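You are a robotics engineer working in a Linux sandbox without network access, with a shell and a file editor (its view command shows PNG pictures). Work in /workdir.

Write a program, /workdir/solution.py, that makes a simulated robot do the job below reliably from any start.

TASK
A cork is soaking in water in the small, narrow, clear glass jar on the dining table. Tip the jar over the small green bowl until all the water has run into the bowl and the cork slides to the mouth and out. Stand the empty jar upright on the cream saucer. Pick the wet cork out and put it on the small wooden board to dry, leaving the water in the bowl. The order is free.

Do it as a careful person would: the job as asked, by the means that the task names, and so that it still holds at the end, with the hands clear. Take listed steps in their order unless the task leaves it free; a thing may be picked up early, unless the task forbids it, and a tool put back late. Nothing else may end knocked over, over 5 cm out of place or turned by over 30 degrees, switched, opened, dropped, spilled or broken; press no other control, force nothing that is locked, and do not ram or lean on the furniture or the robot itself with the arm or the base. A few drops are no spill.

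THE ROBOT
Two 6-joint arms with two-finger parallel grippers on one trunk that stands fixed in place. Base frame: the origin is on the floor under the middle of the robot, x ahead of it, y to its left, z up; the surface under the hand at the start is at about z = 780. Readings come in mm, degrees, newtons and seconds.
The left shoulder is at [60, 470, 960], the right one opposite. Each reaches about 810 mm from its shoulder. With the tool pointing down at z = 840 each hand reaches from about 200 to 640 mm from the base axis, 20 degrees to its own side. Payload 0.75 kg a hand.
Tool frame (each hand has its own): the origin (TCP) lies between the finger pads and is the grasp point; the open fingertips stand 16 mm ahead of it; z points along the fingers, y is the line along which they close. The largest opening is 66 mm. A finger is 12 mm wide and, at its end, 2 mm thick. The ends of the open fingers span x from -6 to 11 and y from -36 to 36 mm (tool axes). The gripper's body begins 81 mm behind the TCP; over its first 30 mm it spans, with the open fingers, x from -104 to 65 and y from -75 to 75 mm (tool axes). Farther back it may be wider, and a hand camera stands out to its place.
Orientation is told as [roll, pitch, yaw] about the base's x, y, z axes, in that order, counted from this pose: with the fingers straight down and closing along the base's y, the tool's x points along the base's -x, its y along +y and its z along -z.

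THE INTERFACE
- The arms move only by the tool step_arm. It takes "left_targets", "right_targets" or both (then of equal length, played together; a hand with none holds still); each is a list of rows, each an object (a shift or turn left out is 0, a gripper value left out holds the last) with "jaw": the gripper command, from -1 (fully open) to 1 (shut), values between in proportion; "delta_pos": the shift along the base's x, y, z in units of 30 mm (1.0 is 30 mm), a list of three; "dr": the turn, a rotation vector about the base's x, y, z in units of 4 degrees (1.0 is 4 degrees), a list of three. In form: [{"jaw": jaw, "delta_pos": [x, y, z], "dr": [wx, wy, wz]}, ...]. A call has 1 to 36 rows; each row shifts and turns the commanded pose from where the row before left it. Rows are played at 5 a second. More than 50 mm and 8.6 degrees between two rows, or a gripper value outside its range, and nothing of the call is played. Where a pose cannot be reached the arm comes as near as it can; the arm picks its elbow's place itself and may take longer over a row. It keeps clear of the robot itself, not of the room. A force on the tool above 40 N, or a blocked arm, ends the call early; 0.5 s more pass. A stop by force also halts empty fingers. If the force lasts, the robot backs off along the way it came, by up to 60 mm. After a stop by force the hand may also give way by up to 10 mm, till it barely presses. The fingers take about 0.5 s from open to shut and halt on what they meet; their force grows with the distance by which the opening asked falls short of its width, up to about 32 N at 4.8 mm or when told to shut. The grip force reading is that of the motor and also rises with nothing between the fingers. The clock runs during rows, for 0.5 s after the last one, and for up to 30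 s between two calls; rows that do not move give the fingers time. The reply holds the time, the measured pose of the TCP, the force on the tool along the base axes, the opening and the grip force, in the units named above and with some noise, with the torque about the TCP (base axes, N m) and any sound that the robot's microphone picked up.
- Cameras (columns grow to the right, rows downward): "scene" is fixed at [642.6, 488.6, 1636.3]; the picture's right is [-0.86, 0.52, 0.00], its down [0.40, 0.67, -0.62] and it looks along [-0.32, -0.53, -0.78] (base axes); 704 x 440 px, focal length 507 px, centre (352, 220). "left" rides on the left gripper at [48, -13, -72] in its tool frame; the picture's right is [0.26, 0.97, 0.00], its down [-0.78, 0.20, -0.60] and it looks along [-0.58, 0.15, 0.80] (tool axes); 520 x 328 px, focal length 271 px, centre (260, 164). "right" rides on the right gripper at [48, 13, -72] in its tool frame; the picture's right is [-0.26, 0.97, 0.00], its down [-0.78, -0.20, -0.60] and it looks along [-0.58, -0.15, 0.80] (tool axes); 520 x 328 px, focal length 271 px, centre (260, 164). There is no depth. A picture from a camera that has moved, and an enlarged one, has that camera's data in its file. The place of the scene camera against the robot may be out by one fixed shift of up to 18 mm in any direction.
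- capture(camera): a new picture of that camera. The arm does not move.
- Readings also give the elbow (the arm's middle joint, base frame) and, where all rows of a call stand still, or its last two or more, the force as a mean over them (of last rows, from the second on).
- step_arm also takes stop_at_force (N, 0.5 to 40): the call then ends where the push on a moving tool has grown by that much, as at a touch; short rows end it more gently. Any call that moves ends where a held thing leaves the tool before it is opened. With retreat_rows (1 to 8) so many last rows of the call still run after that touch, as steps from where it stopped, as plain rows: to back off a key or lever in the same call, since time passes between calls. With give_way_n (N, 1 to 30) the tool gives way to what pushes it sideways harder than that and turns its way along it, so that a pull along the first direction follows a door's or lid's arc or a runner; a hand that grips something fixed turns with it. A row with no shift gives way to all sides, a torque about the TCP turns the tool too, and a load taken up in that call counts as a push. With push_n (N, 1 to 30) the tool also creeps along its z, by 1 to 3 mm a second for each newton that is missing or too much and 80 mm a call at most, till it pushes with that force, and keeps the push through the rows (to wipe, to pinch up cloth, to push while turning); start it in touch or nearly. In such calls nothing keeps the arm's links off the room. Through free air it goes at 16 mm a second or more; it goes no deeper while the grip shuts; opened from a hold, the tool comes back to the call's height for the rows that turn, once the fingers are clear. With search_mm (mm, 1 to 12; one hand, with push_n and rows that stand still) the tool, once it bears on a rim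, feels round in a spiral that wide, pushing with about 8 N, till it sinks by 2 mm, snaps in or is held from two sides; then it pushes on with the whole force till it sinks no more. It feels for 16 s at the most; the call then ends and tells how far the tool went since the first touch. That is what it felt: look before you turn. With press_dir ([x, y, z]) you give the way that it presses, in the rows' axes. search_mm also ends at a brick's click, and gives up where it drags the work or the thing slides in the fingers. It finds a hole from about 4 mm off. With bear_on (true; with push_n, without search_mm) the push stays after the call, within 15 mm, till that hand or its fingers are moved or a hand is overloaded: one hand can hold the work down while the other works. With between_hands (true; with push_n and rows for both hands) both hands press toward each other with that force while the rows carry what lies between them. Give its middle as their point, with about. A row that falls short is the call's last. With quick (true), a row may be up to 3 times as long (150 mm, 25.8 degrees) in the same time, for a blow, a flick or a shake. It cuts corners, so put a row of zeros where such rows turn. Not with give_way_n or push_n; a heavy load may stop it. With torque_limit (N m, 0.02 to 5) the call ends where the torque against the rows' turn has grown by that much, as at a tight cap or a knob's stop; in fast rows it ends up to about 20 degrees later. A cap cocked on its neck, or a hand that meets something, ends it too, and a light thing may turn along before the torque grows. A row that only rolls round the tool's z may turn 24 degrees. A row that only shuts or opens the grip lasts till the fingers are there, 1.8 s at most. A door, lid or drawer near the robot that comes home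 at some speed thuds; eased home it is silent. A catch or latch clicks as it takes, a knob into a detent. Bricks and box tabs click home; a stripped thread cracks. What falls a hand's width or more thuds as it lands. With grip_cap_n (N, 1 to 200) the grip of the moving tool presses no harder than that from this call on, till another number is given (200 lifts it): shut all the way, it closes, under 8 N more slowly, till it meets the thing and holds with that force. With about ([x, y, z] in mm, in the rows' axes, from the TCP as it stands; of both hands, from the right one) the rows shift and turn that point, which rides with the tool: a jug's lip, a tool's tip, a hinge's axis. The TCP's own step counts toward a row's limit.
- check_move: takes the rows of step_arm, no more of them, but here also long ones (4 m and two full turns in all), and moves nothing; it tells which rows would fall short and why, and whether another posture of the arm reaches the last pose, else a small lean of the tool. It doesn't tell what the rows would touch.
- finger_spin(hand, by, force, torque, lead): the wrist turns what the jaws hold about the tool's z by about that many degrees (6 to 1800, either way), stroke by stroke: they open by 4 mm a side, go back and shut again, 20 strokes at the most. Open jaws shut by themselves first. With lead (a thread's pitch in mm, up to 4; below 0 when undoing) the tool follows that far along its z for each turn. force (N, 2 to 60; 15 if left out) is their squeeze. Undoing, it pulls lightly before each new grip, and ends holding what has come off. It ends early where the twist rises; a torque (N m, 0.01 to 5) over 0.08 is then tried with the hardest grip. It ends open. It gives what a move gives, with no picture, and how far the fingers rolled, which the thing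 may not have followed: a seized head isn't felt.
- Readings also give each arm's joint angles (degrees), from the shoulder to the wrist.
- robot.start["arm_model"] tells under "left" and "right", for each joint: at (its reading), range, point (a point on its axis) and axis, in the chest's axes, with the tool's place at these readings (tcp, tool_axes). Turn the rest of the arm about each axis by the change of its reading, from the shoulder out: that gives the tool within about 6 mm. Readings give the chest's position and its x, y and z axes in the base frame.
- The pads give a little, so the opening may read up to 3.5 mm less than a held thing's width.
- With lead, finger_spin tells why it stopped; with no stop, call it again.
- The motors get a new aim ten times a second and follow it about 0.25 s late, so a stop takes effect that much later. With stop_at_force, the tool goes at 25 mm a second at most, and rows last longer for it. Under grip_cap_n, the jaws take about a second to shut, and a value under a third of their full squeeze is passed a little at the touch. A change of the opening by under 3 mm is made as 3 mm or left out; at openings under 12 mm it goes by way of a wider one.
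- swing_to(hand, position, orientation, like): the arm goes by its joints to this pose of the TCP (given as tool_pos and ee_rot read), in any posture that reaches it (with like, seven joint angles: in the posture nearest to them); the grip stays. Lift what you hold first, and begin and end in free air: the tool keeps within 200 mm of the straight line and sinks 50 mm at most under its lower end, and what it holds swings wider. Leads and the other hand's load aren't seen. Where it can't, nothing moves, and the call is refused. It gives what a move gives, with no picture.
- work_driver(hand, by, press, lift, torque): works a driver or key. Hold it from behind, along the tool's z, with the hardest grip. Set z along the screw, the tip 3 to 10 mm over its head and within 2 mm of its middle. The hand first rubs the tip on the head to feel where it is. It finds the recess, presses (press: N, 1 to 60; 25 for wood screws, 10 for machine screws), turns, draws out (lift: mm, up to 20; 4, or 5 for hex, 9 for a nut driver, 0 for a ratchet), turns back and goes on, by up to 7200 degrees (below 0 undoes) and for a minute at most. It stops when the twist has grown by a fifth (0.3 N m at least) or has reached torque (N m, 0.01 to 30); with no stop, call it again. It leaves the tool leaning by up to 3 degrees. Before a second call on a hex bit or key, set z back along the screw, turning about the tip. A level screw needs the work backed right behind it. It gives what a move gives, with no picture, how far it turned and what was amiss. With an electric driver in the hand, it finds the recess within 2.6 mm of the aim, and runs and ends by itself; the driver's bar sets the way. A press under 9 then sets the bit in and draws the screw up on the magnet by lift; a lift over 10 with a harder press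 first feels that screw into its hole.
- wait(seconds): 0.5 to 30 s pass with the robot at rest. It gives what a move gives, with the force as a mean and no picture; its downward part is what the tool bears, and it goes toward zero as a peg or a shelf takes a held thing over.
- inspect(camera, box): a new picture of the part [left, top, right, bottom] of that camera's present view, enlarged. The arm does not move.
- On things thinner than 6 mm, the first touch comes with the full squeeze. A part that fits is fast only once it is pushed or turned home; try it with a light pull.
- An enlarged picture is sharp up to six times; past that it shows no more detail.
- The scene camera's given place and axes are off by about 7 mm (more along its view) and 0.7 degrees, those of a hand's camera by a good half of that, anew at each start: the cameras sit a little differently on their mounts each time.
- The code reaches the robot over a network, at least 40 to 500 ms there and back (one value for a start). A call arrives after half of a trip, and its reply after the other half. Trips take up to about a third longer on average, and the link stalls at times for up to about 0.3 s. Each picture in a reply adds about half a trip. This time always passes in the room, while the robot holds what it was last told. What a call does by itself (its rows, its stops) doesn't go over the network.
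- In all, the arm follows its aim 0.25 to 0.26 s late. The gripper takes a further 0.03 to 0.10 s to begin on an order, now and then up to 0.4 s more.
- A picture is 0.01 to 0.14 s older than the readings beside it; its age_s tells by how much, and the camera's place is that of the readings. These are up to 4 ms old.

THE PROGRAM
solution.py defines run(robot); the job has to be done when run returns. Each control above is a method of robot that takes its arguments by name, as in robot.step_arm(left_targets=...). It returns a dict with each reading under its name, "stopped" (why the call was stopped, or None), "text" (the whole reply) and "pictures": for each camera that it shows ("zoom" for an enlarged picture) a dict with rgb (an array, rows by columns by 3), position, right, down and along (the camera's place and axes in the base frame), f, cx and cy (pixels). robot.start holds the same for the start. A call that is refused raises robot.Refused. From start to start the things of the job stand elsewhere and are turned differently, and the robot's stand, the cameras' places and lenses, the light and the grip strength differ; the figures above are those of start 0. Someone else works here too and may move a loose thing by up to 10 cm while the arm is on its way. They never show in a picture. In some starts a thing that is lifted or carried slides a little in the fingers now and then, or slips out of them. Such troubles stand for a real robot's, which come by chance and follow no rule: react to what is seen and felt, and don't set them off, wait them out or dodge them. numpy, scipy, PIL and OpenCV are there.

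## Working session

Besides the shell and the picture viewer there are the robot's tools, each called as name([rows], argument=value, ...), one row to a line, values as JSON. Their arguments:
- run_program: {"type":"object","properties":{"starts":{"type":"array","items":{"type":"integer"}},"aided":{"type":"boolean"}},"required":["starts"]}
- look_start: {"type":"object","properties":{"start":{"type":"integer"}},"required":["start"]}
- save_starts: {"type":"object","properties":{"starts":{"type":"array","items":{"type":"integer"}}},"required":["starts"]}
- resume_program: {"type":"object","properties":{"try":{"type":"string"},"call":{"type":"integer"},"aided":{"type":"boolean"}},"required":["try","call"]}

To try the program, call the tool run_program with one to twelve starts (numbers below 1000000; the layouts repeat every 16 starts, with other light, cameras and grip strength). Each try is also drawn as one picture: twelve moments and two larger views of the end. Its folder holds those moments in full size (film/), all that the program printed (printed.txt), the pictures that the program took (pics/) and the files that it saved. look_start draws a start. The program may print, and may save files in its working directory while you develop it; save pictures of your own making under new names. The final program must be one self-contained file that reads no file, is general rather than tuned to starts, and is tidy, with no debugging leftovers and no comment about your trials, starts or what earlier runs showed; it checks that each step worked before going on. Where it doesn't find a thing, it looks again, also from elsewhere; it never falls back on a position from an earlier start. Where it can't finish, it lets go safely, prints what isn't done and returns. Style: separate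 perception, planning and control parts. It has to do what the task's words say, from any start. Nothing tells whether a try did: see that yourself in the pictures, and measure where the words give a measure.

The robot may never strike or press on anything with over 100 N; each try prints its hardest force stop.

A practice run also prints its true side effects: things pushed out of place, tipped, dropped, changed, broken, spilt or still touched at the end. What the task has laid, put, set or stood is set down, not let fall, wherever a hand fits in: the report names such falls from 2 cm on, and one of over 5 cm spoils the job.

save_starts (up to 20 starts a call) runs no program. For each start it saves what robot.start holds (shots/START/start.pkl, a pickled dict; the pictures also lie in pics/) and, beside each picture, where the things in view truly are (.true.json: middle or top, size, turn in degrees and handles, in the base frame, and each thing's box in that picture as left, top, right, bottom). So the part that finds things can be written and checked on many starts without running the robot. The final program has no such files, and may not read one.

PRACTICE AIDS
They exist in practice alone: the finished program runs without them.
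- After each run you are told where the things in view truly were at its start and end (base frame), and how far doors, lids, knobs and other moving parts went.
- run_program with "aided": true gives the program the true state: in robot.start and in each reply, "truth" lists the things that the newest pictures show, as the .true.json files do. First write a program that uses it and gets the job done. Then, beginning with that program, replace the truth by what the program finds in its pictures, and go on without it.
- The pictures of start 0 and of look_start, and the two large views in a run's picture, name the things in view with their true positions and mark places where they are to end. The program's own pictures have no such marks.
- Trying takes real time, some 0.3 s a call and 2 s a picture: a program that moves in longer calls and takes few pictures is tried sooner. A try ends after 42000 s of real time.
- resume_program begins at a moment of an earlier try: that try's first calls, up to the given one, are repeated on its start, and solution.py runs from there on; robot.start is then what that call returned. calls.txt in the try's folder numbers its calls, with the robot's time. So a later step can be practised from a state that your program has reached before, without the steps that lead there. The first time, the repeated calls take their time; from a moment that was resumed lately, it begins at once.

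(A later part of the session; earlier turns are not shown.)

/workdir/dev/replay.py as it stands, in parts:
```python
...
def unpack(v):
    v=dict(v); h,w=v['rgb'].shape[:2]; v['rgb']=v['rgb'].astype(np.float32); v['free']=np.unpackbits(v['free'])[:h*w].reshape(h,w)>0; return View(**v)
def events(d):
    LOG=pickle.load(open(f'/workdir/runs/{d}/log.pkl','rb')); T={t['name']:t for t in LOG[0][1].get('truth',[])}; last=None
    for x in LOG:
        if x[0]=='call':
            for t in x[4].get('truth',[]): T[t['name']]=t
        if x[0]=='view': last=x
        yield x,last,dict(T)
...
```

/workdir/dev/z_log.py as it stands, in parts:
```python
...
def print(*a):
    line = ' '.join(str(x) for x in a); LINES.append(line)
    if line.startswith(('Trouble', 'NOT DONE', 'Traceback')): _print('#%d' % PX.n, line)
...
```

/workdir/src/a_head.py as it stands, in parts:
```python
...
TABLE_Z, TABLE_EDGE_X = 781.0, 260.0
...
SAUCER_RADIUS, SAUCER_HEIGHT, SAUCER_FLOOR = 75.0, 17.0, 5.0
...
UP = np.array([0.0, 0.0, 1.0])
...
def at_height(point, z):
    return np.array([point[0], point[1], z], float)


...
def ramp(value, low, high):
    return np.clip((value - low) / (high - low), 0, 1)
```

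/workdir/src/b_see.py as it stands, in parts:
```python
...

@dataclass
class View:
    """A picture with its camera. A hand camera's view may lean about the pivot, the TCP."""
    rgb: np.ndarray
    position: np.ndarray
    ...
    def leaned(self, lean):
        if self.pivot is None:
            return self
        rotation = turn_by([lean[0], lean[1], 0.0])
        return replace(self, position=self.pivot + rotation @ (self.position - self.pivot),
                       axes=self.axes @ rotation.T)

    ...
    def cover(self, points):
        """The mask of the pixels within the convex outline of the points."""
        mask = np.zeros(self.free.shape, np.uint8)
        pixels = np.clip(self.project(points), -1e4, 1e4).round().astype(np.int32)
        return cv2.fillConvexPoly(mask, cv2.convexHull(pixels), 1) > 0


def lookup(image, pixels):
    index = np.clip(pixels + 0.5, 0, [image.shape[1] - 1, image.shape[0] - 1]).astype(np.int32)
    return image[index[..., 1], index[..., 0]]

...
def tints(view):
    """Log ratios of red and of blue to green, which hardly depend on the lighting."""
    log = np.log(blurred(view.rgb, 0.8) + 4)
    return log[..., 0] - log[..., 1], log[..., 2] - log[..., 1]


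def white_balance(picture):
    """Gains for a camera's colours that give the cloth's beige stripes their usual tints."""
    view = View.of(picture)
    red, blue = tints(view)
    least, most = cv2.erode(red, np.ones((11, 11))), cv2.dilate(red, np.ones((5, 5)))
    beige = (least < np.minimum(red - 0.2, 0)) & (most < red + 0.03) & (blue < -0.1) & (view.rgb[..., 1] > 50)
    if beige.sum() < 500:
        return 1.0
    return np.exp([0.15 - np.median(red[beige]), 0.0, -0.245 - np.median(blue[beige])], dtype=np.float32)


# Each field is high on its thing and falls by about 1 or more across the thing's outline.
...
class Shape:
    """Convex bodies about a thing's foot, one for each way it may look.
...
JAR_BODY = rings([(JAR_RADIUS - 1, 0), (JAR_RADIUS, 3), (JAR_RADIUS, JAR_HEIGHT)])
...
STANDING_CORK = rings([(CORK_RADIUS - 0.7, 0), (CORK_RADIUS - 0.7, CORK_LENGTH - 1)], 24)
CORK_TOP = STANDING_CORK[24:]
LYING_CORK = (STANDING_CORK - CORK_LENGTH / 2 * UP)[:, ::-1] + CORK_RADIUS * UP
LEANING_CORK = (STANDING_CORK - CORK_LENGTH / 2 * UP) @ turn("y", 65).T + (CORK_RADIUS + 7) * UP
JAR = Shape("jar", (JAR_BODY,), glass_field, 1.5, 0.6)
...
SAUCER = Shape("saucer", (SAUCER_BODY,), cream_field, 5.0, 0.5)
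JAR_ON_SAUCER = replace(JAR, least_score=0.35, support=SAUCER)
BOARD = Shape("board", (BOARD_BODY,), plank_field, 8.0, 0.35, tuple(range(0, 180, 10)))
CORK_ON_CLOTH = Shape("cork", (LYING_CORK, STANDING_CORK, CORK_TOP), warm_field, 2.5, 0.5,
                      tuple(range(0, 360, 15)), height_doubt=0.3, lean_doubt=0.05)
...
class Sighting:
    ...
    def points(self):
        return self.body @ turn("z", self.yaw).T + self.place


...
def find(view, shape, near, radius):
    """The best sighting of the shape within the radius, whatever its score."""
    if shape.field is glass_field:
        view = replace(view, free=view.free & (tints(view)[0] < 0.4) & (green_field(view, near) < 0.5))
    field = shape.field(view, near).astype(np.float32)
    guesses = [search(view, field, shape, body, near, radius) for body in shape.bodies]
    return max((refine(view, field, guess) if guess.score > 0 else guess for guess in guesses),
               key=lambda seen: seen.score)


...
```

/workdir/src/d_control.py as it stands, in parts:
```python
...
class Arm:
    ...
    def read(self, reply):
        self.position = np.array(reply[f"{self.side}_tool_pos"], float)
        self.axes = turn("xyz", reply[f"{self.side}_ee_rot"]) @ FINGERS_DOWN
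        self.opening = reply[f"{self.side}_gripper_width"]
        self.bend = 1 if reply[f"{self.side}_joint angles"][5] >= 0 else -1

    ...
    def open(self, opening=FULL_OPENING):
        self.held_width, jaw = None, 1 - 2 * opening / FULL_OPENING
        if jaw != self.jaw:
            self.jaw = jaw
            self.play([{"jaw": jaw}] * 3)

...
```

View /workdir/dev/m1.png

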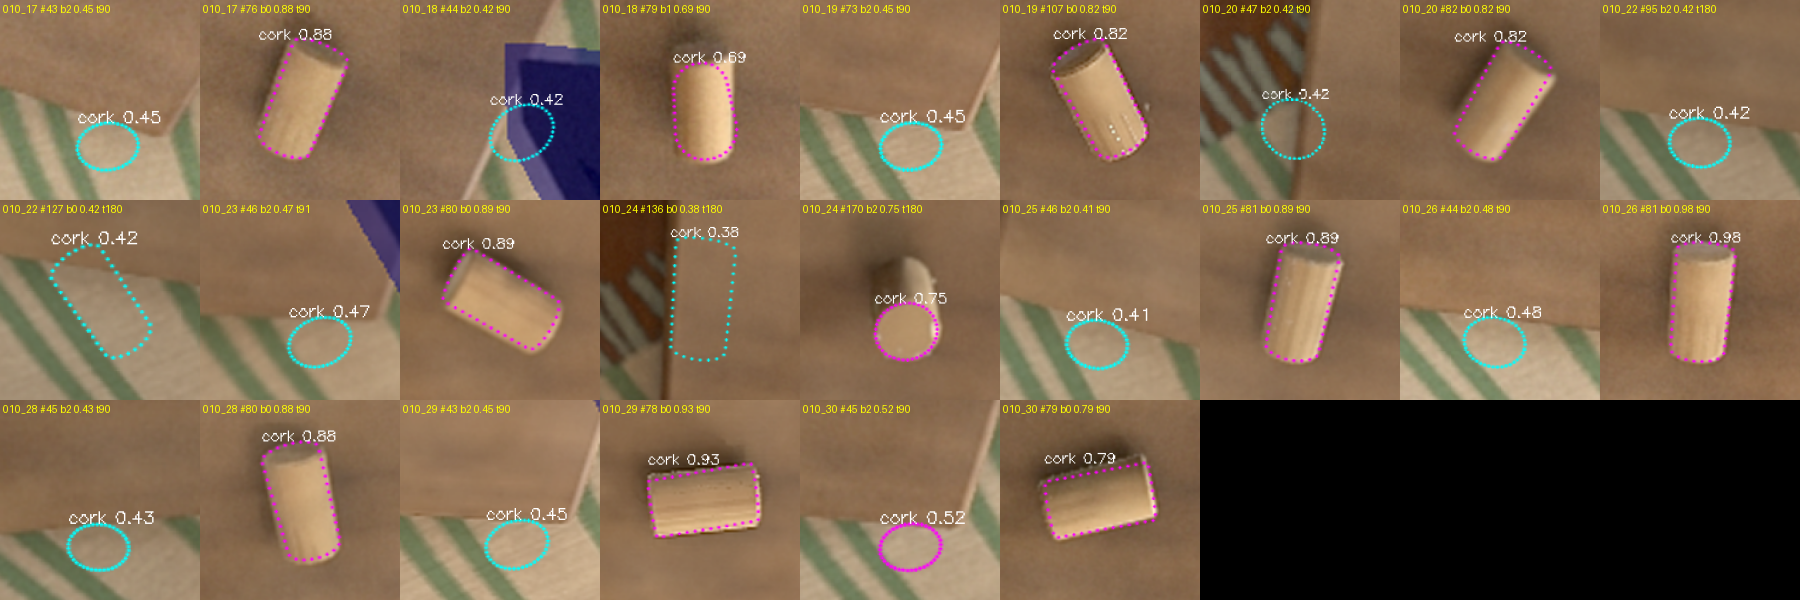

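View /workdir/dev/m0.png

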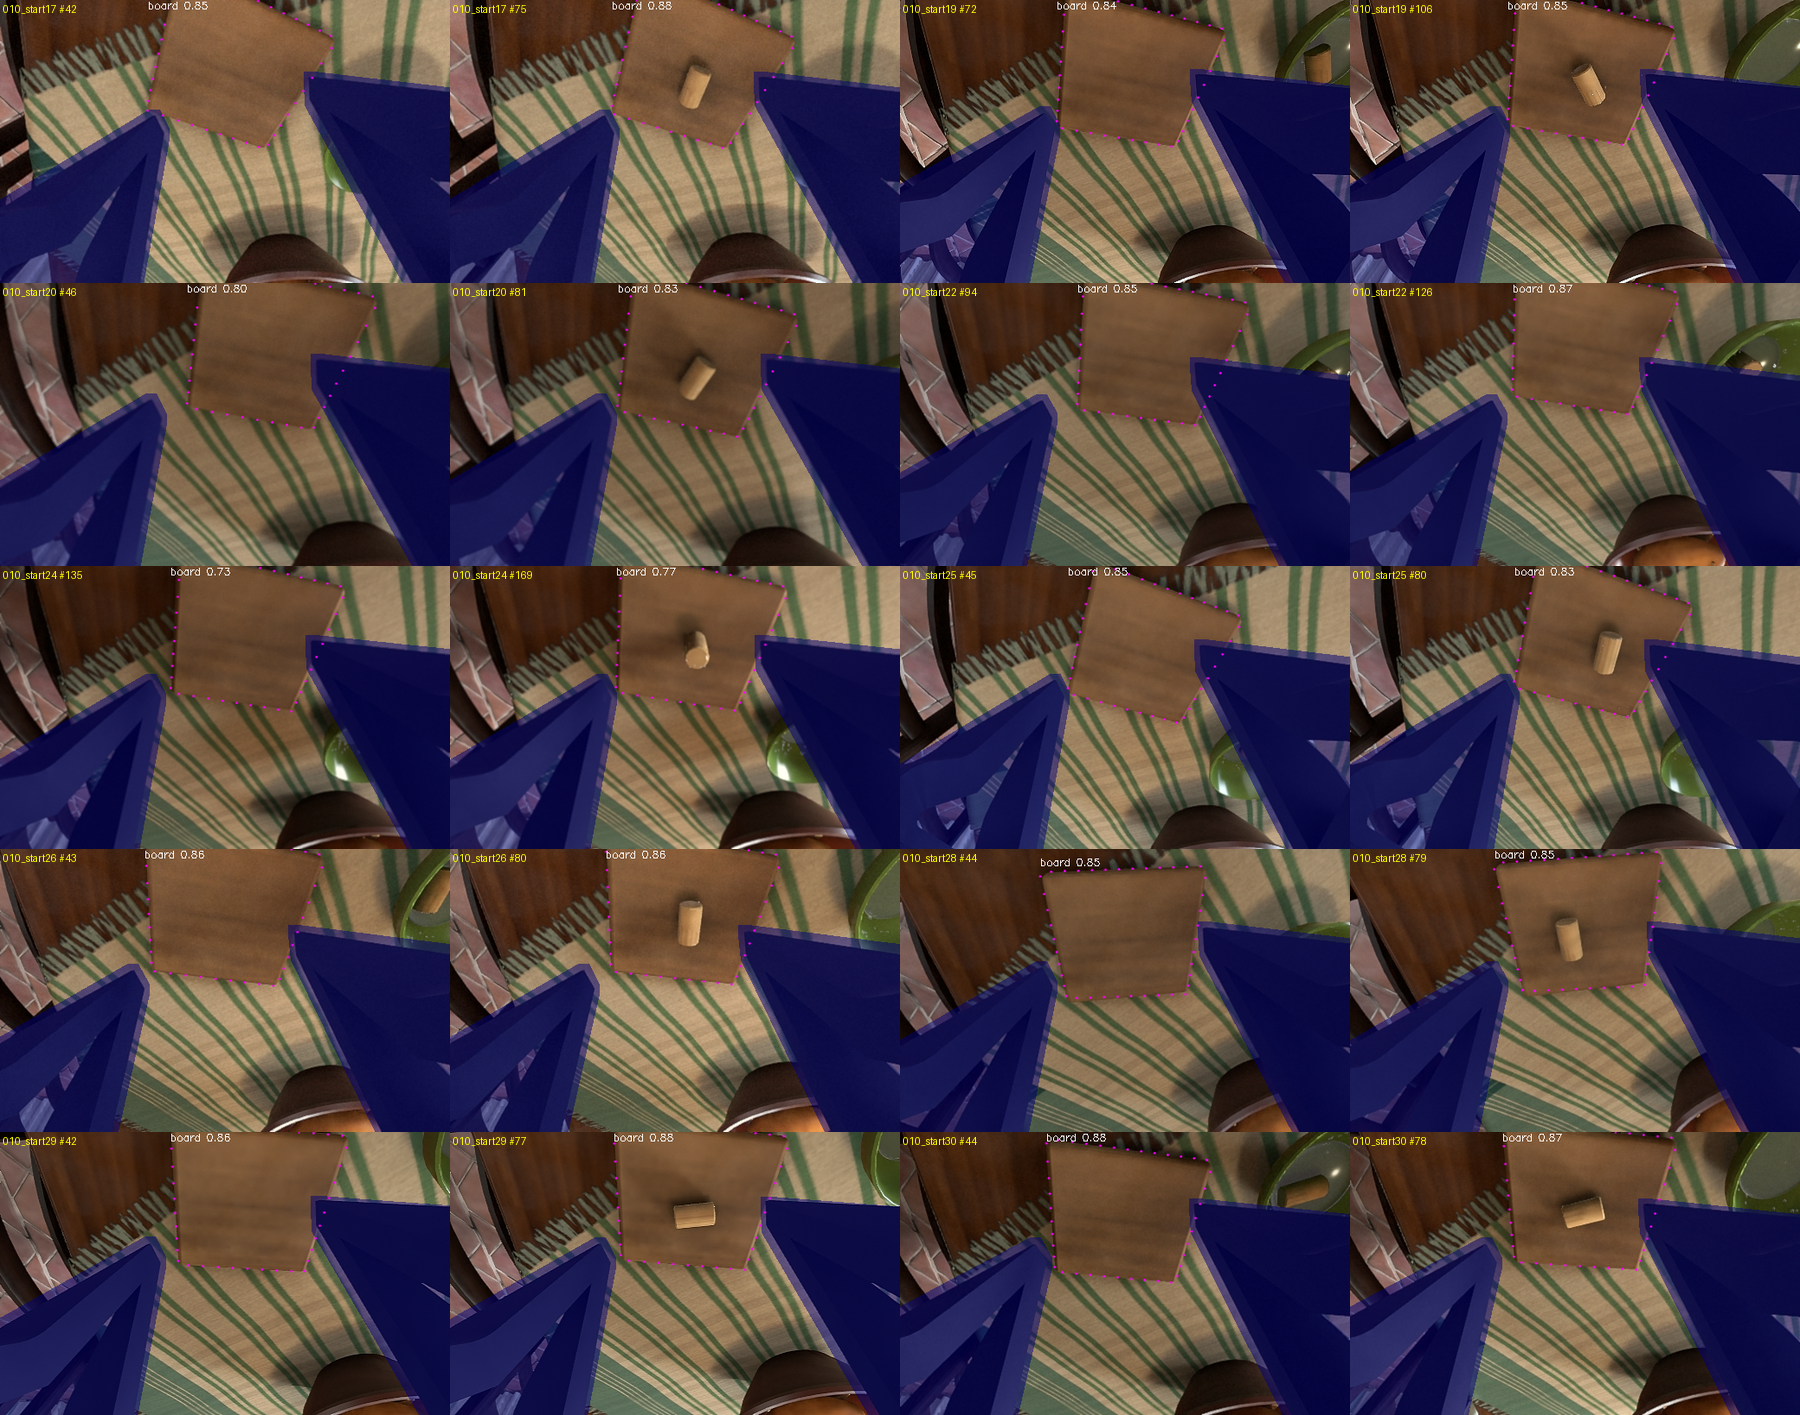

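```bash
cd /workdir; python - <<'EOF'
p='src/b_see.py'; s=open(p).read()
s=s.replace('''        return cv2.fillConvexPoly(mask, cv2.convexHull(pixels), 1) > 0
''','''        return cv2.fillConvexPoly(mask, cv2.convexHull(pixels), 1) > 0

    def limited_to(self, thing):
        within = self.leaned(thing.lean).cover(thing.points()).astype(np.uint8)
        return replace(self, free=self.free & (cv2.erode(within, np.ones((13, 13), np.uint8)) > 0))
''')
s=s.replace('''    red, blue = tints(view)
    return ramp(red, 0.1, 0.34) * ramp(-blue, 0.1, 0.35)


def warm_field(view, near):
    red, blue = tints(view)
    return (red - blue) / 0.25
''','''    """Warmer than the water and the cloth, and not as green as the bowl."""
    red, blue = tints(view)
    return ramp(red, -0.1, 0.1) * ramp(red - blue, 0.25, 0.65)
''')
a=s.index('CORK_ON_CLOTH = Shape'); b=s.index('\n\n@dataclass\nclass Sighting')
s=s[:a]+'''CORK_ON_CLOTH = Shape("cork", (LYING_CORK, STANDING_CORK), cork_field, 2.5, 0.5,
                      tuple(range(0, 360, 15)), height_doubt=0.3, lean_doubt=0.05)
CORK_IN_BOWL = replace(CORK_ON_CLOTH, bodies=(LYING_CORK, STANDING_CORK, LEANING_CORK))
CORK_ON_BOARD = replace(CORK_ON_CLOTH, bodies=(LYING_CORK, STANDING_CORK, CORK_TOP), field=cream_field)
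'''+s[b:]
s=s.replace('''JAR_ON_SAUCER = replace(JAR, least_score=0.35, support=SAUCER)
''','''JAR_ON_SAUCER = replace(JAR, least_score=0.5, support=SAUCER)
HELD_JAR = replace(JAR, bodies=tuple(JAR_BODY - slide * UP for slide in (0, 10, 20, 30)), margin=1.0, lean_doubt=0.2)
''')
s=s.replace('''    if shape.field is glass_field:
        view = replace''','''    if shape.support:
        view = view.limited_to(find(view, shape.support, at_height(near, TABLE_Z), radius + SAUCER_RADIUS))
    if shape.field is glass_field:
        view = replace''')
open(p,'w').write(s)
EOF
cd dev; python replay.py JAR_ON_SAUCER+ $(cd ../runs; ls -d 010*) | awk '{printf "%s #%s %s>%s d %s%s%s%s | ", substr($1,10),$2,$4,$6,$7,$8,$9,$10} END{print ""}'
cat > t_held2.py <<'EOF'
from replay import *
for d in sys.argv[1:]:
    out=[]
    for x,last,T in events(d):
        if x[0]=='view' and x[2]=='left' and x[6]:
            v=unpack(x[3]); near=v.pivot-65*UP; S=[find(v,replace(HELD_JAR,bodies=(b,)),near,10) for b in HELD_JAR.bodies]; s=max(S,key=lambda s:s.score)
            out.append('#%d %s slide %.0f'%(x[1],' '.join('%.2f'%q.score for q in S),near[2]-s.points()[:,2].min()))
    print(d,' | '.join(out[:4]))
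EOF
python t_held2.py $(cd ../runs; ls -d 010*)
```

```text
17 #38 0.52>0.96 d [1.-0.70.8] | 18 #39 0.49>0.94 d [12.7-13.75.7] | 19 #40 0.33>0.79 d [17.3-11.6-1.5] | 19 #43 0.64>0.70 d [-1.63.45.1][0.1 | 19 #45 0.52>0.63 d [-1.53.34.6][0.7 | 19 #47 0.50>0.66 d [-4.21.55.7][0.8 | 19 #68 0.67>0.69 d [4.6-3.5-4.4] | 20 #42 0.52>0.92 d [0.5-0.2-0.4] | 22 #37 0.26>0.93 d [-13.4-31.30.] | 22 #40 0.84>0.87 d [-0.52.3.1][0.5 | 22 #42 0.62>0.81 d [-0.1-0.2-0.] | 22 #44 0.39>0.87 d [16.6-10.10.5] | 22 #63 0.28>0.95 d [-7.6-34.3-0.3] | 22 #66 0.87>0.87 d [-1.41.22.8][0.6 | 22 #68 0.56>0.85 d [-5.33.68.3][0.6 | 22 #70 0.30>0.68 d [14.7102.7-2.4] | 22 #73 0.54>0.79 d [-8.53.9.7][1.1 | 22 #75 0.50>0.62 d [0.70.4-0.9] | 22 #77 0.39>0.66 d [-0.50.2-1.1][ | 22 #90 0.38>0.94 d [4.3-3.55.4] | 23 #41 0.54>0.82 d [4.-5.2.5] | 24 #44 0.46>0.92 d [23.6-1.6-4.3][1.6 | 24 #47 0.69>0.84 d [0.3-2.41.7] | 24 #49 0.60>0.75 d [-2.90.53.1][1.3 | 24 #51 0.67>0.86 d [-0.6-0.30.5][0.2 | 24 #70 0.42>0.94 d [26.5-4.8-5.6][1.4 | 24 #73 0.69>0.84 d [-3.79.711.3][ | 24 #75 0.36>0.48 d [-1.3-1.71.9][-1.5 | 24 #77 0.34>0.47 d [12.9-6.30.2][-1. | 24 #80 0.61>0.81 d [-0.7-3.92.5][-1. | 24 #82 0.64>0.82 d [0.9-0.13.2] | 24 #84 0.65>0.78 d [-0.6-0.10.2][1.3 | 24 #104 0.43>0.94 d [24.9-0.4-4.1][1.9 | 24 #107 0.56>0.75 d [-2.84.36.4][1.2 | 24 #109 0.62>0.76 d [-1.3-1.33.9][0.2 | 24 #111 0.69>0.76 d [-1.80.82.3][1.1 | 24 #131 0.74>0.92 d [0.9-0.2-0.4] | 25 #41 0.56>0.97 d [1.1-0.83.8] | 26 #39 0.61>0.94 d [0.2-0.-0.5] | 28 #40 0.46>0.92 d [7.7-3.2-3.1] | 29 #38 0.51>0.97 d [-7.70.5-2.] | 30 #40 0.38>0.90 d [-12.6-0.3-2.3][-0.3 | 
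010_start17 #15 0.47 0.49 0.45 0.42 slide 11 | #17 0.69 0.63 0.68 0.58 slide 0 | #21 0.53 0.54 0.51 0.49 slide 7 | #23 0.67 0.35 0.28 0.31 slide -1
010_start18 #15 0.87 0.43 0.41 0.45 slide 1 | #17 0.88 0.42 0.43 0.39 slide 0 | #22 0.62 0.35 0.40 0.45 slide 0 | #24 0.71 0.36 0.44 0.53 slide 1
010_start19 #15 0.91 0.42 0.45 0.38 slide -1 | #17 0.56 0.54 0.52 0.52 slide 1 | #22 0.60 0.44 0.35 0.34 slide 1 | #24 0.57 0.34 0.37 0.36 slide -1
010_start20 #15 0.81 0.53 0.47 0.51 slide -1 | #17 0.81 0.52 0.53 0.42 slide -1 | #19 0.82 0.61 0.48 0.43 slide -1 | #23 0.49 0.40 0.34 0.38 slide 0
010_start22 #14 0.94 0.49 0.50 0.44 slide -1 | #16 0.95 0.59 0.59 0.52 slide -1 | #20 0.48 0.32 0.22 0.17 slide -0 | #22 0.41 0.08 0.11 0.14 slide 0
010_start23 #16 0.37 0.57 0.44 0.50 slide 9 | #18 0.40 0.68 0.42 0.50 slide 9 | #20 0.41 0.64 0.38 0.36 slide 10 | #24 0.15 0.33 0.38 0.18 slide 19
010_start24 #19 0.76 0.43 0.48 0.49 slide 2 | #21 0.79 0.45 0.60 0.44 slide 2 | #27 0.43 0.39 0.42 0.53 slide 32 | #29 0.56 0.41 0.53 0.47 slide 2
010_start25 #14 0.28 0.28 0.45 0.37 slide 19 | #16 0.34 0.44 0.44 0.39 slide 19 | #20 0.20 0.31 0.27 0.25 slide 10 | #22 -0.01 0.10 0.24 0.21 slide 19
010_start26 #14 0.51 0.23 0.25 0.25 slide -1 | #16 0.38 0.44 0.46 0.30 slide 18 | #20 0.41 0.34 0.26 0.31 slide 0 | #22 0.17 -0.04 0.00 0.30 slide 34
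010_start28 #15 0.66 0.42 0.35 0.33 slide -0 | #17 0.67 0.62 0.62 0.42 slide -0 | #21 0.82 0.60 0.59 0.59 slide 0 | #23 0.68 0.45 0.42 0.24 slide -0
010_start29 #15 0.59 0.36 0.34 0.39 slide -1 | #17 0.55 0.43 0.48 0.51 slide -1 | #22 0.54 0.22 0.08 0.25 slide -0 | #24 0.36 0.17 0.26 0.19 slide -0
010_start30 #15 0.43 0.39 0.35 0.32 slide -0 | #17 0.57 0.43 0.42 0.32 slide 1 | #22 0.51 0.41 0.39 0.31 slide 0 | #24 0.47 0.36 0.29 0.38 slide -0
```

View /workdir/dev/m0.png

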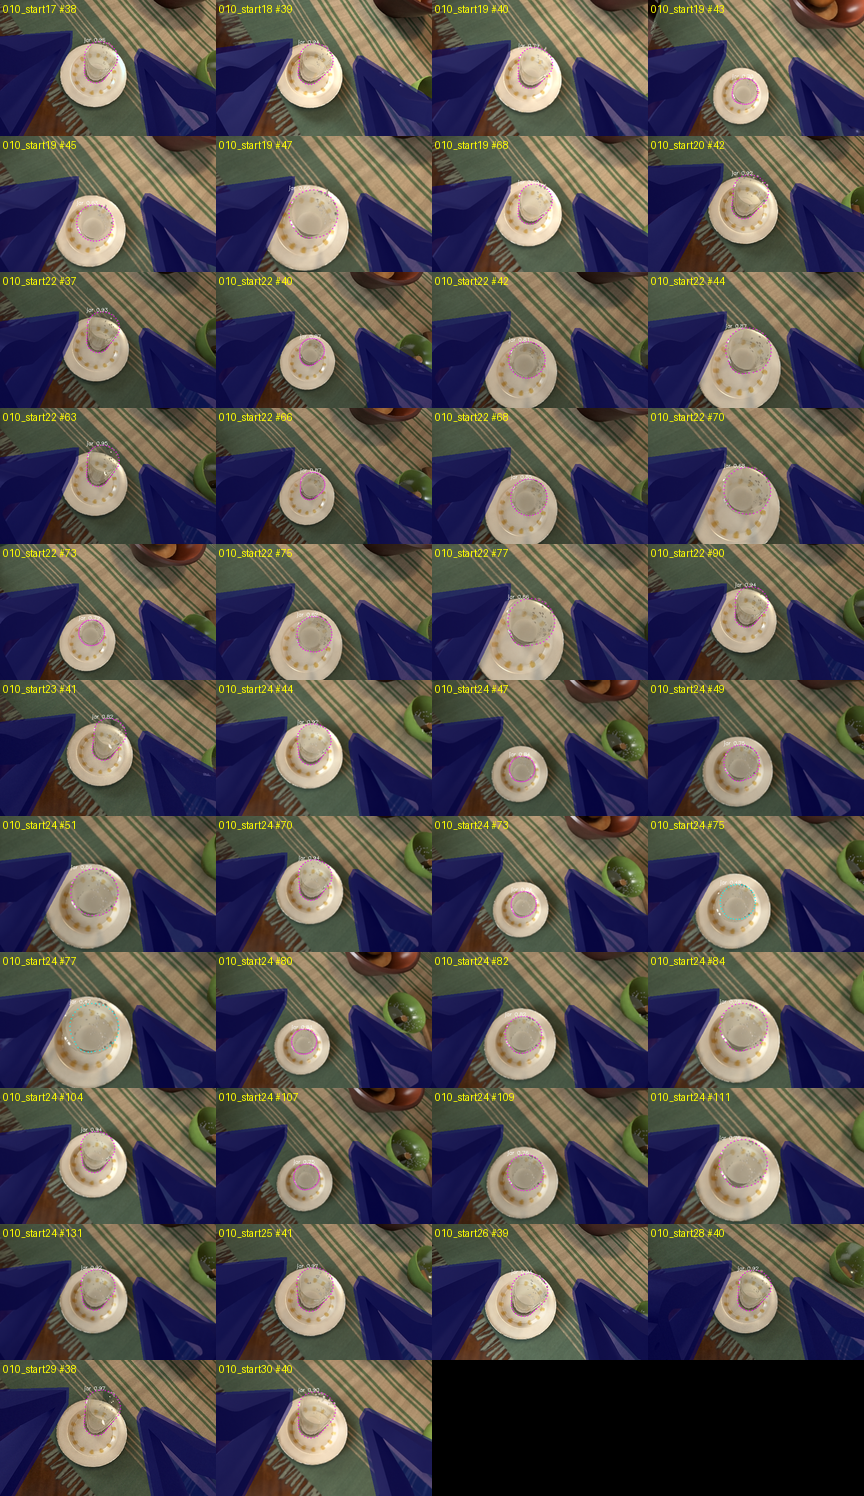

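```bash
cd /workdir; ls; wc -l src/*; cat dev/build.sh; cat src/a_head.py src/b_see.py
```

```text
dev
pics
runs
shots
solution.py
src
start0
   87 src/a_head.py
  392 src/b_see.py
  204 src/c_plan.py
  178 src/d_control.py
  234 src/e_job.py
 1095 total
#!/bin/bash
cd /workdir; cat src/*.py > solution.py; [ "$1" = dev ] && cat dev/z_log.py >> solution.py; python -m py_compile solution.py && rm -rf __pycache__; wc -l solution.py
"""Empty a jar of water and a cork into a bowl, stand the jar on a saucer, put the cork on a board.

Lengths are in mm and angles in degrees, in the base frame unless said otherwise.
The arms' readings are off by several mm and degrees, differently in each posture, so every
grasp and set-down is steered by the hand's own camera from close to its final posture.
"""
from dataclasses import dataclass, replace

import cv2
import numpy as np
from scipy.optimize import least_squares
from scipy.spatial.transform import Rotation

TABLE_Z, TABLE_EDGE_X = 781.0, 260.0
JAR_RADIUS, JAR_HEIGHT = 26.0, 95.0
BOWL_RADIUS, BOWL_HEIGHT, BOWL_FLOOR = 70.0, 61.0, 5.0
SAUCER_RADIUS, SAUCER_HEIGHT, SAUCER_FLOOR = 75.0, 17.0, 5.0
BOARD_SIDES, BOARD_HEIGHT = (160.0, 150.0), 20.0
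CORK_RADIUS, CORK_LENGTH = 11.5, 40.0
FULL_OPENING = 66.0
WORK_AREA, WORK_RADIUS = np.array([450.0, 0.0, TABLE_Z]), 480.0
MOVED_AT_MOST, SCENE_ERROR = 130.0, 70.0


class Trouble(Exception):
    """A step could not be done."""


# ======================================================================== geometry

UP = np.array([0.0, 0.0, 1.0])
FINGERS_DOWN = np.diag([-1.0, 1.0, -1.0])


def turn(axes, angles):
    return Rotation.from_euler(axes, angles, degrees=True).as_matrix()


def turn_by(vector):
    return Rotation.from_rotvec(vector, degrees=True).as_matrix()


def turn_between(first, second):
    """The rotation vector that takes one orientation to the other."""
    return Rotation.from_matrix(second @ first.T).as_rotvec(degrees=True)


def angle_between(first, second):
    return np.linalg.norm(turn_between(first, second))


def tool_axes(heading, dip, roll=0.0):
    """Fingers toward the heading and dipped below level, rolled about their own axis."""
    return turn("ZY", [heading, dip - 90]) @ FINGERS_DOWN @ turn("z", roll)


def heading_of(vector):
    return np.degrees(np.arctan2(vector[1], vector[0]))


def level(heading):
    return np.array([np.cos(np.radians(heading)), np.sin(np.radians(heading)), 0.0])


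def apart(first, second):
    """Distance as seen from above."""
    return np.linalg.norm(np.asarray(first)[..., :2] - np.asarray(second)[..., :2], axis=-1)


def at_height(point, z):
    return np.array([point[0], point[1], z], float)


def rings(profile, count=48):
    """Points on a solid of revolution, from its (radius, height) pairs."""
    angle = np.linspace(0, 2 * np.pi, count, endpoint=False)
    return np.vstack([np.c_[r * np.cos(angle), r * np.sin(angle), np.full(count, z)] for r, z in profile])


def lattice(xs, ys, zs):
    return np.array([[x, y, z] for x in xs for y in ys for z in zs], float)


def ramp(value, low, high):
    return np.clip((value - low) / (high - low), 0, 1)


# ======================================================================== perception

@dataclass
class View:
    """A picture with its camera. A hand camera's view may lean about the pivot, the TCP."""
    rgb: np.ndarray
    position: np.ndarray
    axes: np.ndarray
    focal: float
    centre: np.ndarray
    free: np.ndarray
    pivot: np.ndarray = None

    @staticmethod
    def of(picture, gains=1.0):
        rgb = np.asarray(picture["rgb"], np.float32) * gains
        u, _, v = np.linalg.svd(np.array([picture["right"], picture["down"], picture["along"]], float))
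        return View(rgb, np.array(picture["position"], float), u @ v, picture["f"],
                    np.array([picture["cx"], picture["cy"]]) - 0.5, np.ones(rgb.shape[:2], bool))

    def depth(self, points):
        return (points - self.position) @ self.axes[2]

    def project(self, points):
        local = (points - self.position) @ self.axes.T
        return local[..., :2] / np.maximum(local[..., 2:], 1.0) * self.focal + self.centre

    def scale(self, point):
        """Pixels for each mm at that point."""
        return self.focal / max(self.depth(point), 30.0)

    def leaned(self, lean):
        if self.pivot is None:
            return self
        rotation = turn_by([lean[0], lean[1], 0.0])
        return replace(self, position=self.pivot + rotation @ (self.position - self.pivot),
                       axes=self.axes @ rotation.T)

    def shows(self, pixels):
        height, width = self.free.shape
        inside = ((pixels > 2) & (pixels < [width - 3, height - 3])).all(-1)
        return inside & lookup(self.free, pixels)

    def cover(self, points):
        """The mask of the pixels within the convex outline of the points."""
        mask = np.zeros(self.free.shape, np.uint8)
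        pixels = np.clip(self.project(points), -1e4, 1e4).round().astype(np.int32)
        return cv2.fillConvexPoly(mask, cv2.convexHull(pixels), 1) > 0

    def limited_to(self, thing):
        within = self.leaned(thing.lean).cover(thing.points()).astype(np.uint8)
        return replace(self, free=self.free & (cv2.erode(within, np.ones((13, 13), np.uint8)) > 0))


def lookup(image, pixels):
    index = np.clip(pixels + 0.5, 0, [image.shape[1] - 1, image.shape[0] - 1]).astype(np.int32)
    return image[index[..., 1], index[..., 0]]


def interpolate(image, pixels):
    return cv2.remap(image, pixels.astype(np.float32), None, cv2.INTER_LINEAR, borderMode=cv2.BORDER_REPLICATE)


def blurred(image, sigma):
    return cv2.GaussianBlur(image, (0, 0), sigma)


def tints(view):
    """Log ratios of red and of blue to green, which hardly depend on the lighting."""
    log = np.log(blurred(view.rgb, 0.8) + 4)
    return log[..., 0] - log[..., 1], log[..., 2] - log[..., 1]


def white_balance(picture):
    """Gains for a camera's colours that give the cloth's beige stripes their usual tints."""
    view = View.of(picture)
    red, blue = tints(view)
    least, most = cv2.erode(red, np.ones((11, 11))), cv2.dilate(red, np.ones((5, 5)))
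    beige = (least < np.minimum(red - 0.2, 0)) & (most < red + 0.03) & (blue < -0.1) & (view.rgb[..., 1] > 50)
    if beige.sum() < 500:
        return 1.0
    return np.exp([0.15 - np.median(red[beige]), 0.0, -0.245 - np.median(blue[beige])], dtype=np.float32)


# Each field is high on its thing and falls by about 1 or more across the thing's outline.

def green_field(view, near):
    red, blue = tints(view)
    return ramp(-blue, 0.42, 0.66) * ramp(-red, -0.2, -0.05)


def cream_field(view, near):
    return np.log(blurred(view.rgb[..., 2], 0.7) + 10) / 0.4


def plank_field(view, near):
    """Redder than the cloth, without its stripes, and less red than the table."""
    red, _ = tints(view)
    width = 2 * int(22 * view.scale(near)) + 1
    unstriped = cv2.morphologyEx(red, cv2.MORPH_OPEN, cv2.getStructuringElement(cv2.MORPH_ELLIPSE, (width, width)))
    return (ramp(red, 0.19, 0.29) + ramp(unstriped, 0.08, 0.22)) / 2 * (1 - ramp(red, 0.45, 0.56))


def terracotta_field(view, near):
    return tints(view)[0] / 0.3


def cork_field(view, near):
    """Warmer than the water and the cloth, and not as green as the bowl."""
    red, blue = tints(view)
    return ramp(red, -0.1, 0.1) * ramp(red - blue, 0.25, 0.65)


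def finger_field(view):
    """The fingers are darker or greyer than what lies behind them."""
    red, blue = tints(view)
    return np.clip(blue - red / 2, -0.35, 0.0) / 0.25 - np.log(blurred(view.rgb.mean(2), 0.7) + 40) / 0.5


def glass_field(view, near):
    """Dimming, in the mix of colours that best cancels the cloth's pattern around the place."""
    rgb = blurred(view.rgb, 0.8)
    around = view.cover(near + rings([(110, 0)], 12)) & view.free
    if around.sum() < 200:
        around = view.free
    slopes = np.vstack([cv2.Sobel(rgb, -1, dx, 1 - dx)[around][::3] for dx in (0, 1)]).astype(float)
    colour = np.median(rgb[around][::3], axis=0)
    weight = np.ones(len(slopes))
    for _ in range(3):
        mix = np.linalg.solve((slopes * weight[:, None]).T @ slopes + np.eye(3), colour)
        mix /= mix @ colour
        left_over = np.abs(slopes @ mix)
        weight = 1 / (1 + (left_over / (3 * np.median(left_over) + 1e-9)) ** 2)
    return -np.log(np.maximum(rgb @ mix.astype(np.float32), 0.15)) / 0.1


@dataclass(frozen=True, eq=False)
class Shape:
    """Convex bodies about a thing's foot, one for each way it may look.

    The margin is the width compared across the outline. The doubts tell how far a fit may
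    change the thing's height and the view's lean. The berth is kept when passing the thing.
    """
    name: str
    bodies: tuple
    field: object
    margin: float
    least_score: float
    yaws: tuple = (0.0,)
    height_doubt: float = 8.0
    lean_doubt: float = 2.5
    berth: float = 15.0
    support: "Shape" = None


JAR_BODY = rings([(JAR_RADIUS - 1, 0), (JAR_RADIUS, 3), (JAR_RADIUS, JAR_HEIGHT)])
BOWL_BODY = rings([(BOWL_RADIUS, BOWL_HEIGHT - 1), (68, 45), (59, 25), (43, 8), (30, 0)]) * [1.02, 0.97, 1]
BREAD_BOWL_BODY = rings([(140, 108), (138, 100), (112, 35), (85, 0)])
SAUCER_BODY = rings([(SAUCER_RADIUS, SAUCER_HEIGHT - 1), (45, 0)])
BOARD_BODY = lattice([-0.5, 0.5], [-0.5, 0.5], [0.1, 0.9]) * [*BOARD_SIDES, BOARD_HEIGHT]
STANDING_CORK = rings([(CORK_RADIUS - 0.7, 0), (CORK_RADIUS - 0.7, CORK_LENGTH - 1)], 24)
CORK_TOP = STANDING_CORK[24:]
LYING_CORK = (STANDING_CORK - CORK_LENGTH / 2 * UP)[:, ::-1] + CORK_RADIUS * UP
LEANING_CORK = (STANDING_CORK - CORK_LENGTH / 2 * UP) @ turn("y", 65).T + (CORK_RADIUS + 7) * UP

JAR = Shape("jar", (JAR_BODY,), glass_field, 1.5, 0.6)
BOWL = Shape("bowl", (BOWL_BODY,), green_field, 5.0, 0.35, (0, 60, 120), lean_doubt=0.2)
BREAD_BOWL = Shape("bread bowl", (BREAD_BOWL_BODY,), terracotta_field, 10.0, 0.5, berth=30.0)
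SAUCER = Shape("saucer", (SAUCER_BODY,), cream_field, 5.0, 0.5)
JAR_ON_SAUCER = replace(JAR, least_score=0.5, support=SAUCER)
HELD_JAR = replace(JAR, bodies=tuple(JAR_BODY - slide * UP for slide in (0, 10, 20, 30)), margin=1.0, lean_doubt=0.2)
BOARD = Shape("board", (BOARD_BODY,), plank_field, 8.0, 0.35, tuple(range(0, 180, 10)))
CORK_ON_CLOTH = Shape("cork", (LYING_CORK, STANDING_CORK), cork_field, 2.5, 0.5,
                      tuple(range(0, 360, 15)), height_doubt=0.3, lean_doubt=0.05)
CORK_IN_BOWL = replace(CORK_ON_CLOTH, bodies=(LYING_CORK, STANDING_CORK, LEANING_CORK))
CORK_ON_BOARD = replace(CORK_ON_CLOTH, bodies=(LYING_CORK, STANDING_CORK, CORK_TOP), field=cream_field)


@dataclass
class Sighting:
    """Where a thing's foot is, how well its outline matched, and how the view had to lean."""
    shape: Shape
    body: np.ndarray
    place: np.ndarray
    yaw: float = 0.0
    score: float = -1.0
    lean: tuple = (0.0, 0.0)

    @property
    def sure(self):
        return self.score >= self.shape.least_score

    @property
    def radius(self):
        return apart(self.body, 0 * UP).max()

    @property
    def height(self):
        return self.body[:, 2].max()

    def points(self):
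        return self.body @ turn("z", self.yaw).T + self.place


def outline(view, points, count):
    """Evenly spread points on the outline of a convex body, with their outward image normals."""
    pixels = view.project(points)
    hull = cv2.convexHull(pixels.astype(np.float32), returnPoints=False)[:, 0]
    after = np.roll(hull, -1)
    edges = pixels[after] - pixels[hull]
    lengths = np.linalg.norm(edges, axis=1) + 1e-9
    ends = np.cumsum(lengths)
    along = (np.arange(count) + 0.5) / count * ends[-1]
    edge = np.searchsorted(ends, along)
    share = ((ends[edge] - along) / lengths[edge])[:, None]
    normals = edges[edge][:, ::-1] * [1, -1] / lengths[edge][:, None]
    return points[hull[edge]] * share + points[after[edge]] * (1 - share), normals


def match(view, field, pixels, normals, margin):
    """The mean drop of the field across the visible part of an outline, from -1 to 1."""
    inner, outer = pixels - margin * normals, pixels + margin * normals
    seen = view.shows(pixels)
    drop = np.clip(lookup(field, inner) - lookup(field, outer), -1, 1)
    return (drop * seen).sum(-1) / np.maximum(seen.sum(-1), 0.55 * seen.shape[-1])


def search(view, field, shape, body, near, radius):
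    """The best matching place and yaw on a grid around a place."""
    step = max(shape.margin, 0.7 / view.scale(near))
    cell = np.arange(-5.5, 6) * step
    offsets = lattice(cell, cell, [0])
    cells = np.arange(-np.ceil(radius / step / 12), np.ceil(radius / step / 12) + 1) * 12 * step
    margin = max(1.5, shape.margin * view.scale(near))
    field = blurred(field, margin / 3)
    best = Sighting(shape, body, near)
    for yaw in shape.yaws if np.ptp(body[:, 0]) > np.ptp(body[:, 1]) + 1 else (0.0,):
        turned = body @ turn("z", yaw).T
        for middle in near + lattice(cells, cells, [0]):
            within = apart(middle + offsets, near) <= radius
            if not within.any() or view.depth(middle + turned).min() < 20:
                continue
            points, normals = outline(view, middle + turned, 48)
            scores = match(view, field, view.project(points + offsets[within, None]), normals, margin)
            if scores.max() > best.score:
                best = Sighting(shape, body, middle + offsets[within][scores.argmax()], yaw, scores.max())
    return best


def edges_near(view, field, pixels, normals, reach):
    """Along each normal, the steepest drop of the field: its pixel, and a weight from 0 to 1."""
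    steps = np.linspace(-reach, reach, 2 * int(2 * reach) + 1)
    profiles = interpolate(field, pixels[:, None] + steps[:, None] * normals[:, None])
    drops = -np.gradient(cv2.GaussianBlur(profiles, (9, 1), 1.5), steps, axis=1)
    pick = (np.minimum(drops, 1.0) * (1 - 0.5 * (steps / reach) ** 2) + 0.01 * drops).argmax(1)
    found = pixels + steps[pick, None] * normals
    return found, ramp(drops[np.arange(len(pick)), pick], 0.02, 0.2) * view.shows(found) * view.shows(pixels)


def refine(view, field, guess):
    """Fit place, yaw and the view's lean to the edges along the outline."""
    shape = guess.shape
    start = np.r_[guess.place, guess.yaw, guess.lean]
    doubt = np.array([30, 30, 0.3 if view.pivot is None else shape.height_doubt, 40, *[shape.lean_doubt] * 2])
    margin = max(1.5, shape.margin * view.scale(guess.place))
    state = start
    for reach in (2 * margin + 3, margin + 2, margin / 2 + 2, 2.5):
        leaned, rotation = view.leaned(state[4:]), turn("z", state[3])
        points, normals = outline(leaned, guess.body @ rotation.T + state[:3], 120)
        found, weight = edges_near(view, field, leaned.project(points), normals, reach)
        body = (points - state[:3]) @ rotation

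        def misfit(x):
            pixels = view.leaned(x[4:]).project(body @ turn("z", x[3]).T + x[:3])
            miss = ((pixels - found) * normals).sum(1) / (reach / 3)
            return np.r_[weight * miss / np.sqrt(1 + miss ** 2) * 0.8, (x - start) / doubt]

        state = least_squares(misfit, state, x_scale=doubt, max_nfev=12).x
    fitted = replace(guess, place=state[:3], yaw=state[3], lean=state[4:])
    leaned = view.leaned(fitted.lean)
    points, normals = outline(leaned, fitted.points(), 120)
    return replace(fitted, score=match(view, field, leaned.project(points), normals, margin))


def find(view, shape, near, radius):
    """The best sighting of the shape within the radius, whatever its score."""
    if shape.support:
        view = view.limited_to(find(view, shape.support, at_height(near, TABLE_Z), radius + SAUCER_RADIUS))
    if shape.field is glass_field:
        view = replace(view, free=view.free & (tints(view)[0] < 0.4) & (green_field(view, near) < 0.5))
    field = shape.field(view, near).astype(np.float32)
    guesses = [search(view, field, shape, body, near, radius) for body in shape.bodies]
    return max((refine(view, field, guess) if guess.score > 0 else guess for guess in guesses),
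               key=lambda seen: seen.score)


def share(view, field, points):
    """The mean of a field over the visible pixels within the points' outline."""
    within = view.cover(points) & view.free
    return field(view, points.mean(0))[within].sum() / max(within.sum(), 1)


class Scene:
    """Where the things stand: roughly by the scene camera, then better by the hands' cameras."""

    def __init__(self, picture):
        self.gains, self.shift = white_balance(picture), np.zeros(3)
        self.things = {shape: self.survey(picture, shape) for shape in (BOWL, SAUCER, BOARD)}
        bread_bowl = self.survey(picture, BREAD_BOWL)
        if bread_bowl.sure and self.has_room_for(bread_bowl):
            self.things[BREAD_BOWL] = bread_bowl

    def __getitem__(self, shape):
        return self.things[shape]

    def __iter__(self):
        return iter(self.things.values())

    def survey(self, picture, shape):
        seen = find(View.of(picture, self.gains), shape, WORK_AREA, WORK_RADIUS)
        return replace(seen, place=seen.place + self.shift)

    def has_room_for(self, seen):
        others = [thing for thing in self if thing.shape not in (seen.shape, seen.shape.support)]
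        return seen.place[0] > TABLE_EDGE_X and all(apart(seen.place, thing.place) > thing.radius for thing in others)

    def note(self, seen):
        """Take a hand's sighting. The first one tells by how much the scene camera is out."""
        if not self.shift.any() and seen.shape in self.things:
            error = (seen.place - self[seen.shape].place) * [1, 1, 0]
            self.shift = error * (np.linalg.norm(error) < SCENE_ERROR)
            self.things = {thing.shape: replace(thing, place=thing.place + self.shift) for thing in self}
        self.things[seen.shape] = seen


# One finger's visible edge in tool axes, y counted from its pad: back, tip, tip, back.
FINGER_EDGE = np.array([[25.1, 28.8, -57.0], [11.3, -0.2, 11.9], [1.4, -0.4, 11.2], [-23.2, 6.4, -57.0]])


def finger_edges(opening):
    edge = FINGER_EDGE + [0, opening / 2, 0]
    return [edge * [1, side, 1] for side in (-1, 1)]


def without_fingers(view, axes, opening):
    """The mask of the pixels that the fingers do not hide."""
    hidden = np.zeros(view.free.shape, np.uint8)
    for edge in finger_edges(opening):
        far_corner = np.array([edge[3, 0], 3 * edge[0, 1], edge[3, 2]])
        hidden |= view.cover(np.vstack([edge, far_corner]) @ axes.T + view.pivot)
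    return cv2.dilate(hidden, np.ones((13, 13), np.uint8)) == 0


def mount_shift(view, field, axes, opening):
    """How far the camera truly sits from its given place, in tool axes."""
    points, tangents = [], []
    for side, edge in zip((1, -1), finger_edges(opening)):
        for start, end, first, last in ((1, 0, 0.02, 0.3), (1, 2, 0.15, 0.85), (2, 3, 0.02, 0.3)):
            points.append(edge[start] + np.linspace(first, last, 14)[:, None] * (edge[end] - edge[start]))
            tangents.append(np.tile((edge[end] - edge[start]) * side * np.sign(end - start), (14, 1)))
    points = np.vstack(points) @ axes.T + view.pivot
    tangents = view.project(points + 0.01 * np.vstack(tangents) @ axes.T) - view.project(points)
    normals = tangents[:, ::-1] * [1, -1] / np.linalg.norm(tangents, axis=1)[:, None]
    across = np.arange(-10.0, 10.1, 1.0)
    shifts = lattice(across, across, np.arange(-21.0, 21.1, 1.5)) @ view.axes
    shift = shifts[match(view, blurred(field, 1.0), view.project(points - shifts[:, None]), normals, 3.0).argmax()]
    for reach in (5.0, 3.0):
        found, weight = edges_near(view, field, view.project(points - shift), normals, reach)
        shift = least_squares(lambda x: weight * ((view.project(points - x) - found) * normals).sum(1),
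                              shift, loss="cauchy").x
    return axes.T @ shift


class HandCamera:
    """Turns a hand's pictures into views. The open fingers in them tell how the camera sits on its mount."""

    def __init__(self, picture, position, axes, opening):
        view = View.of(picture)
        self.place, self.axes = axes.T @ (view.position - position), view.axes @ axes
        self.gains, self.shift, self.finger_fields = white_balance(picture), np.zeros(3), []
        self.view(picture, opening)

    def view(self, picture, opening):
        view = View.of(picture, self.gains)
        axes = view.axes.T @ self.axes
        view.pivot = view.position - axes @ self.place
        if opening > FULL_OPENING - 2 and len(self.finger_fields) < 6:
            self.finger_fields.append(finger_field(view))
            self.shift = mount_shift(view, np.mean(self.finger_fields, axis=0), axes, FULL_OPENING)
        view.position = view.position + axes @ self.shift
        view.free = without_fingers(view, axes, opening)
        return view
```

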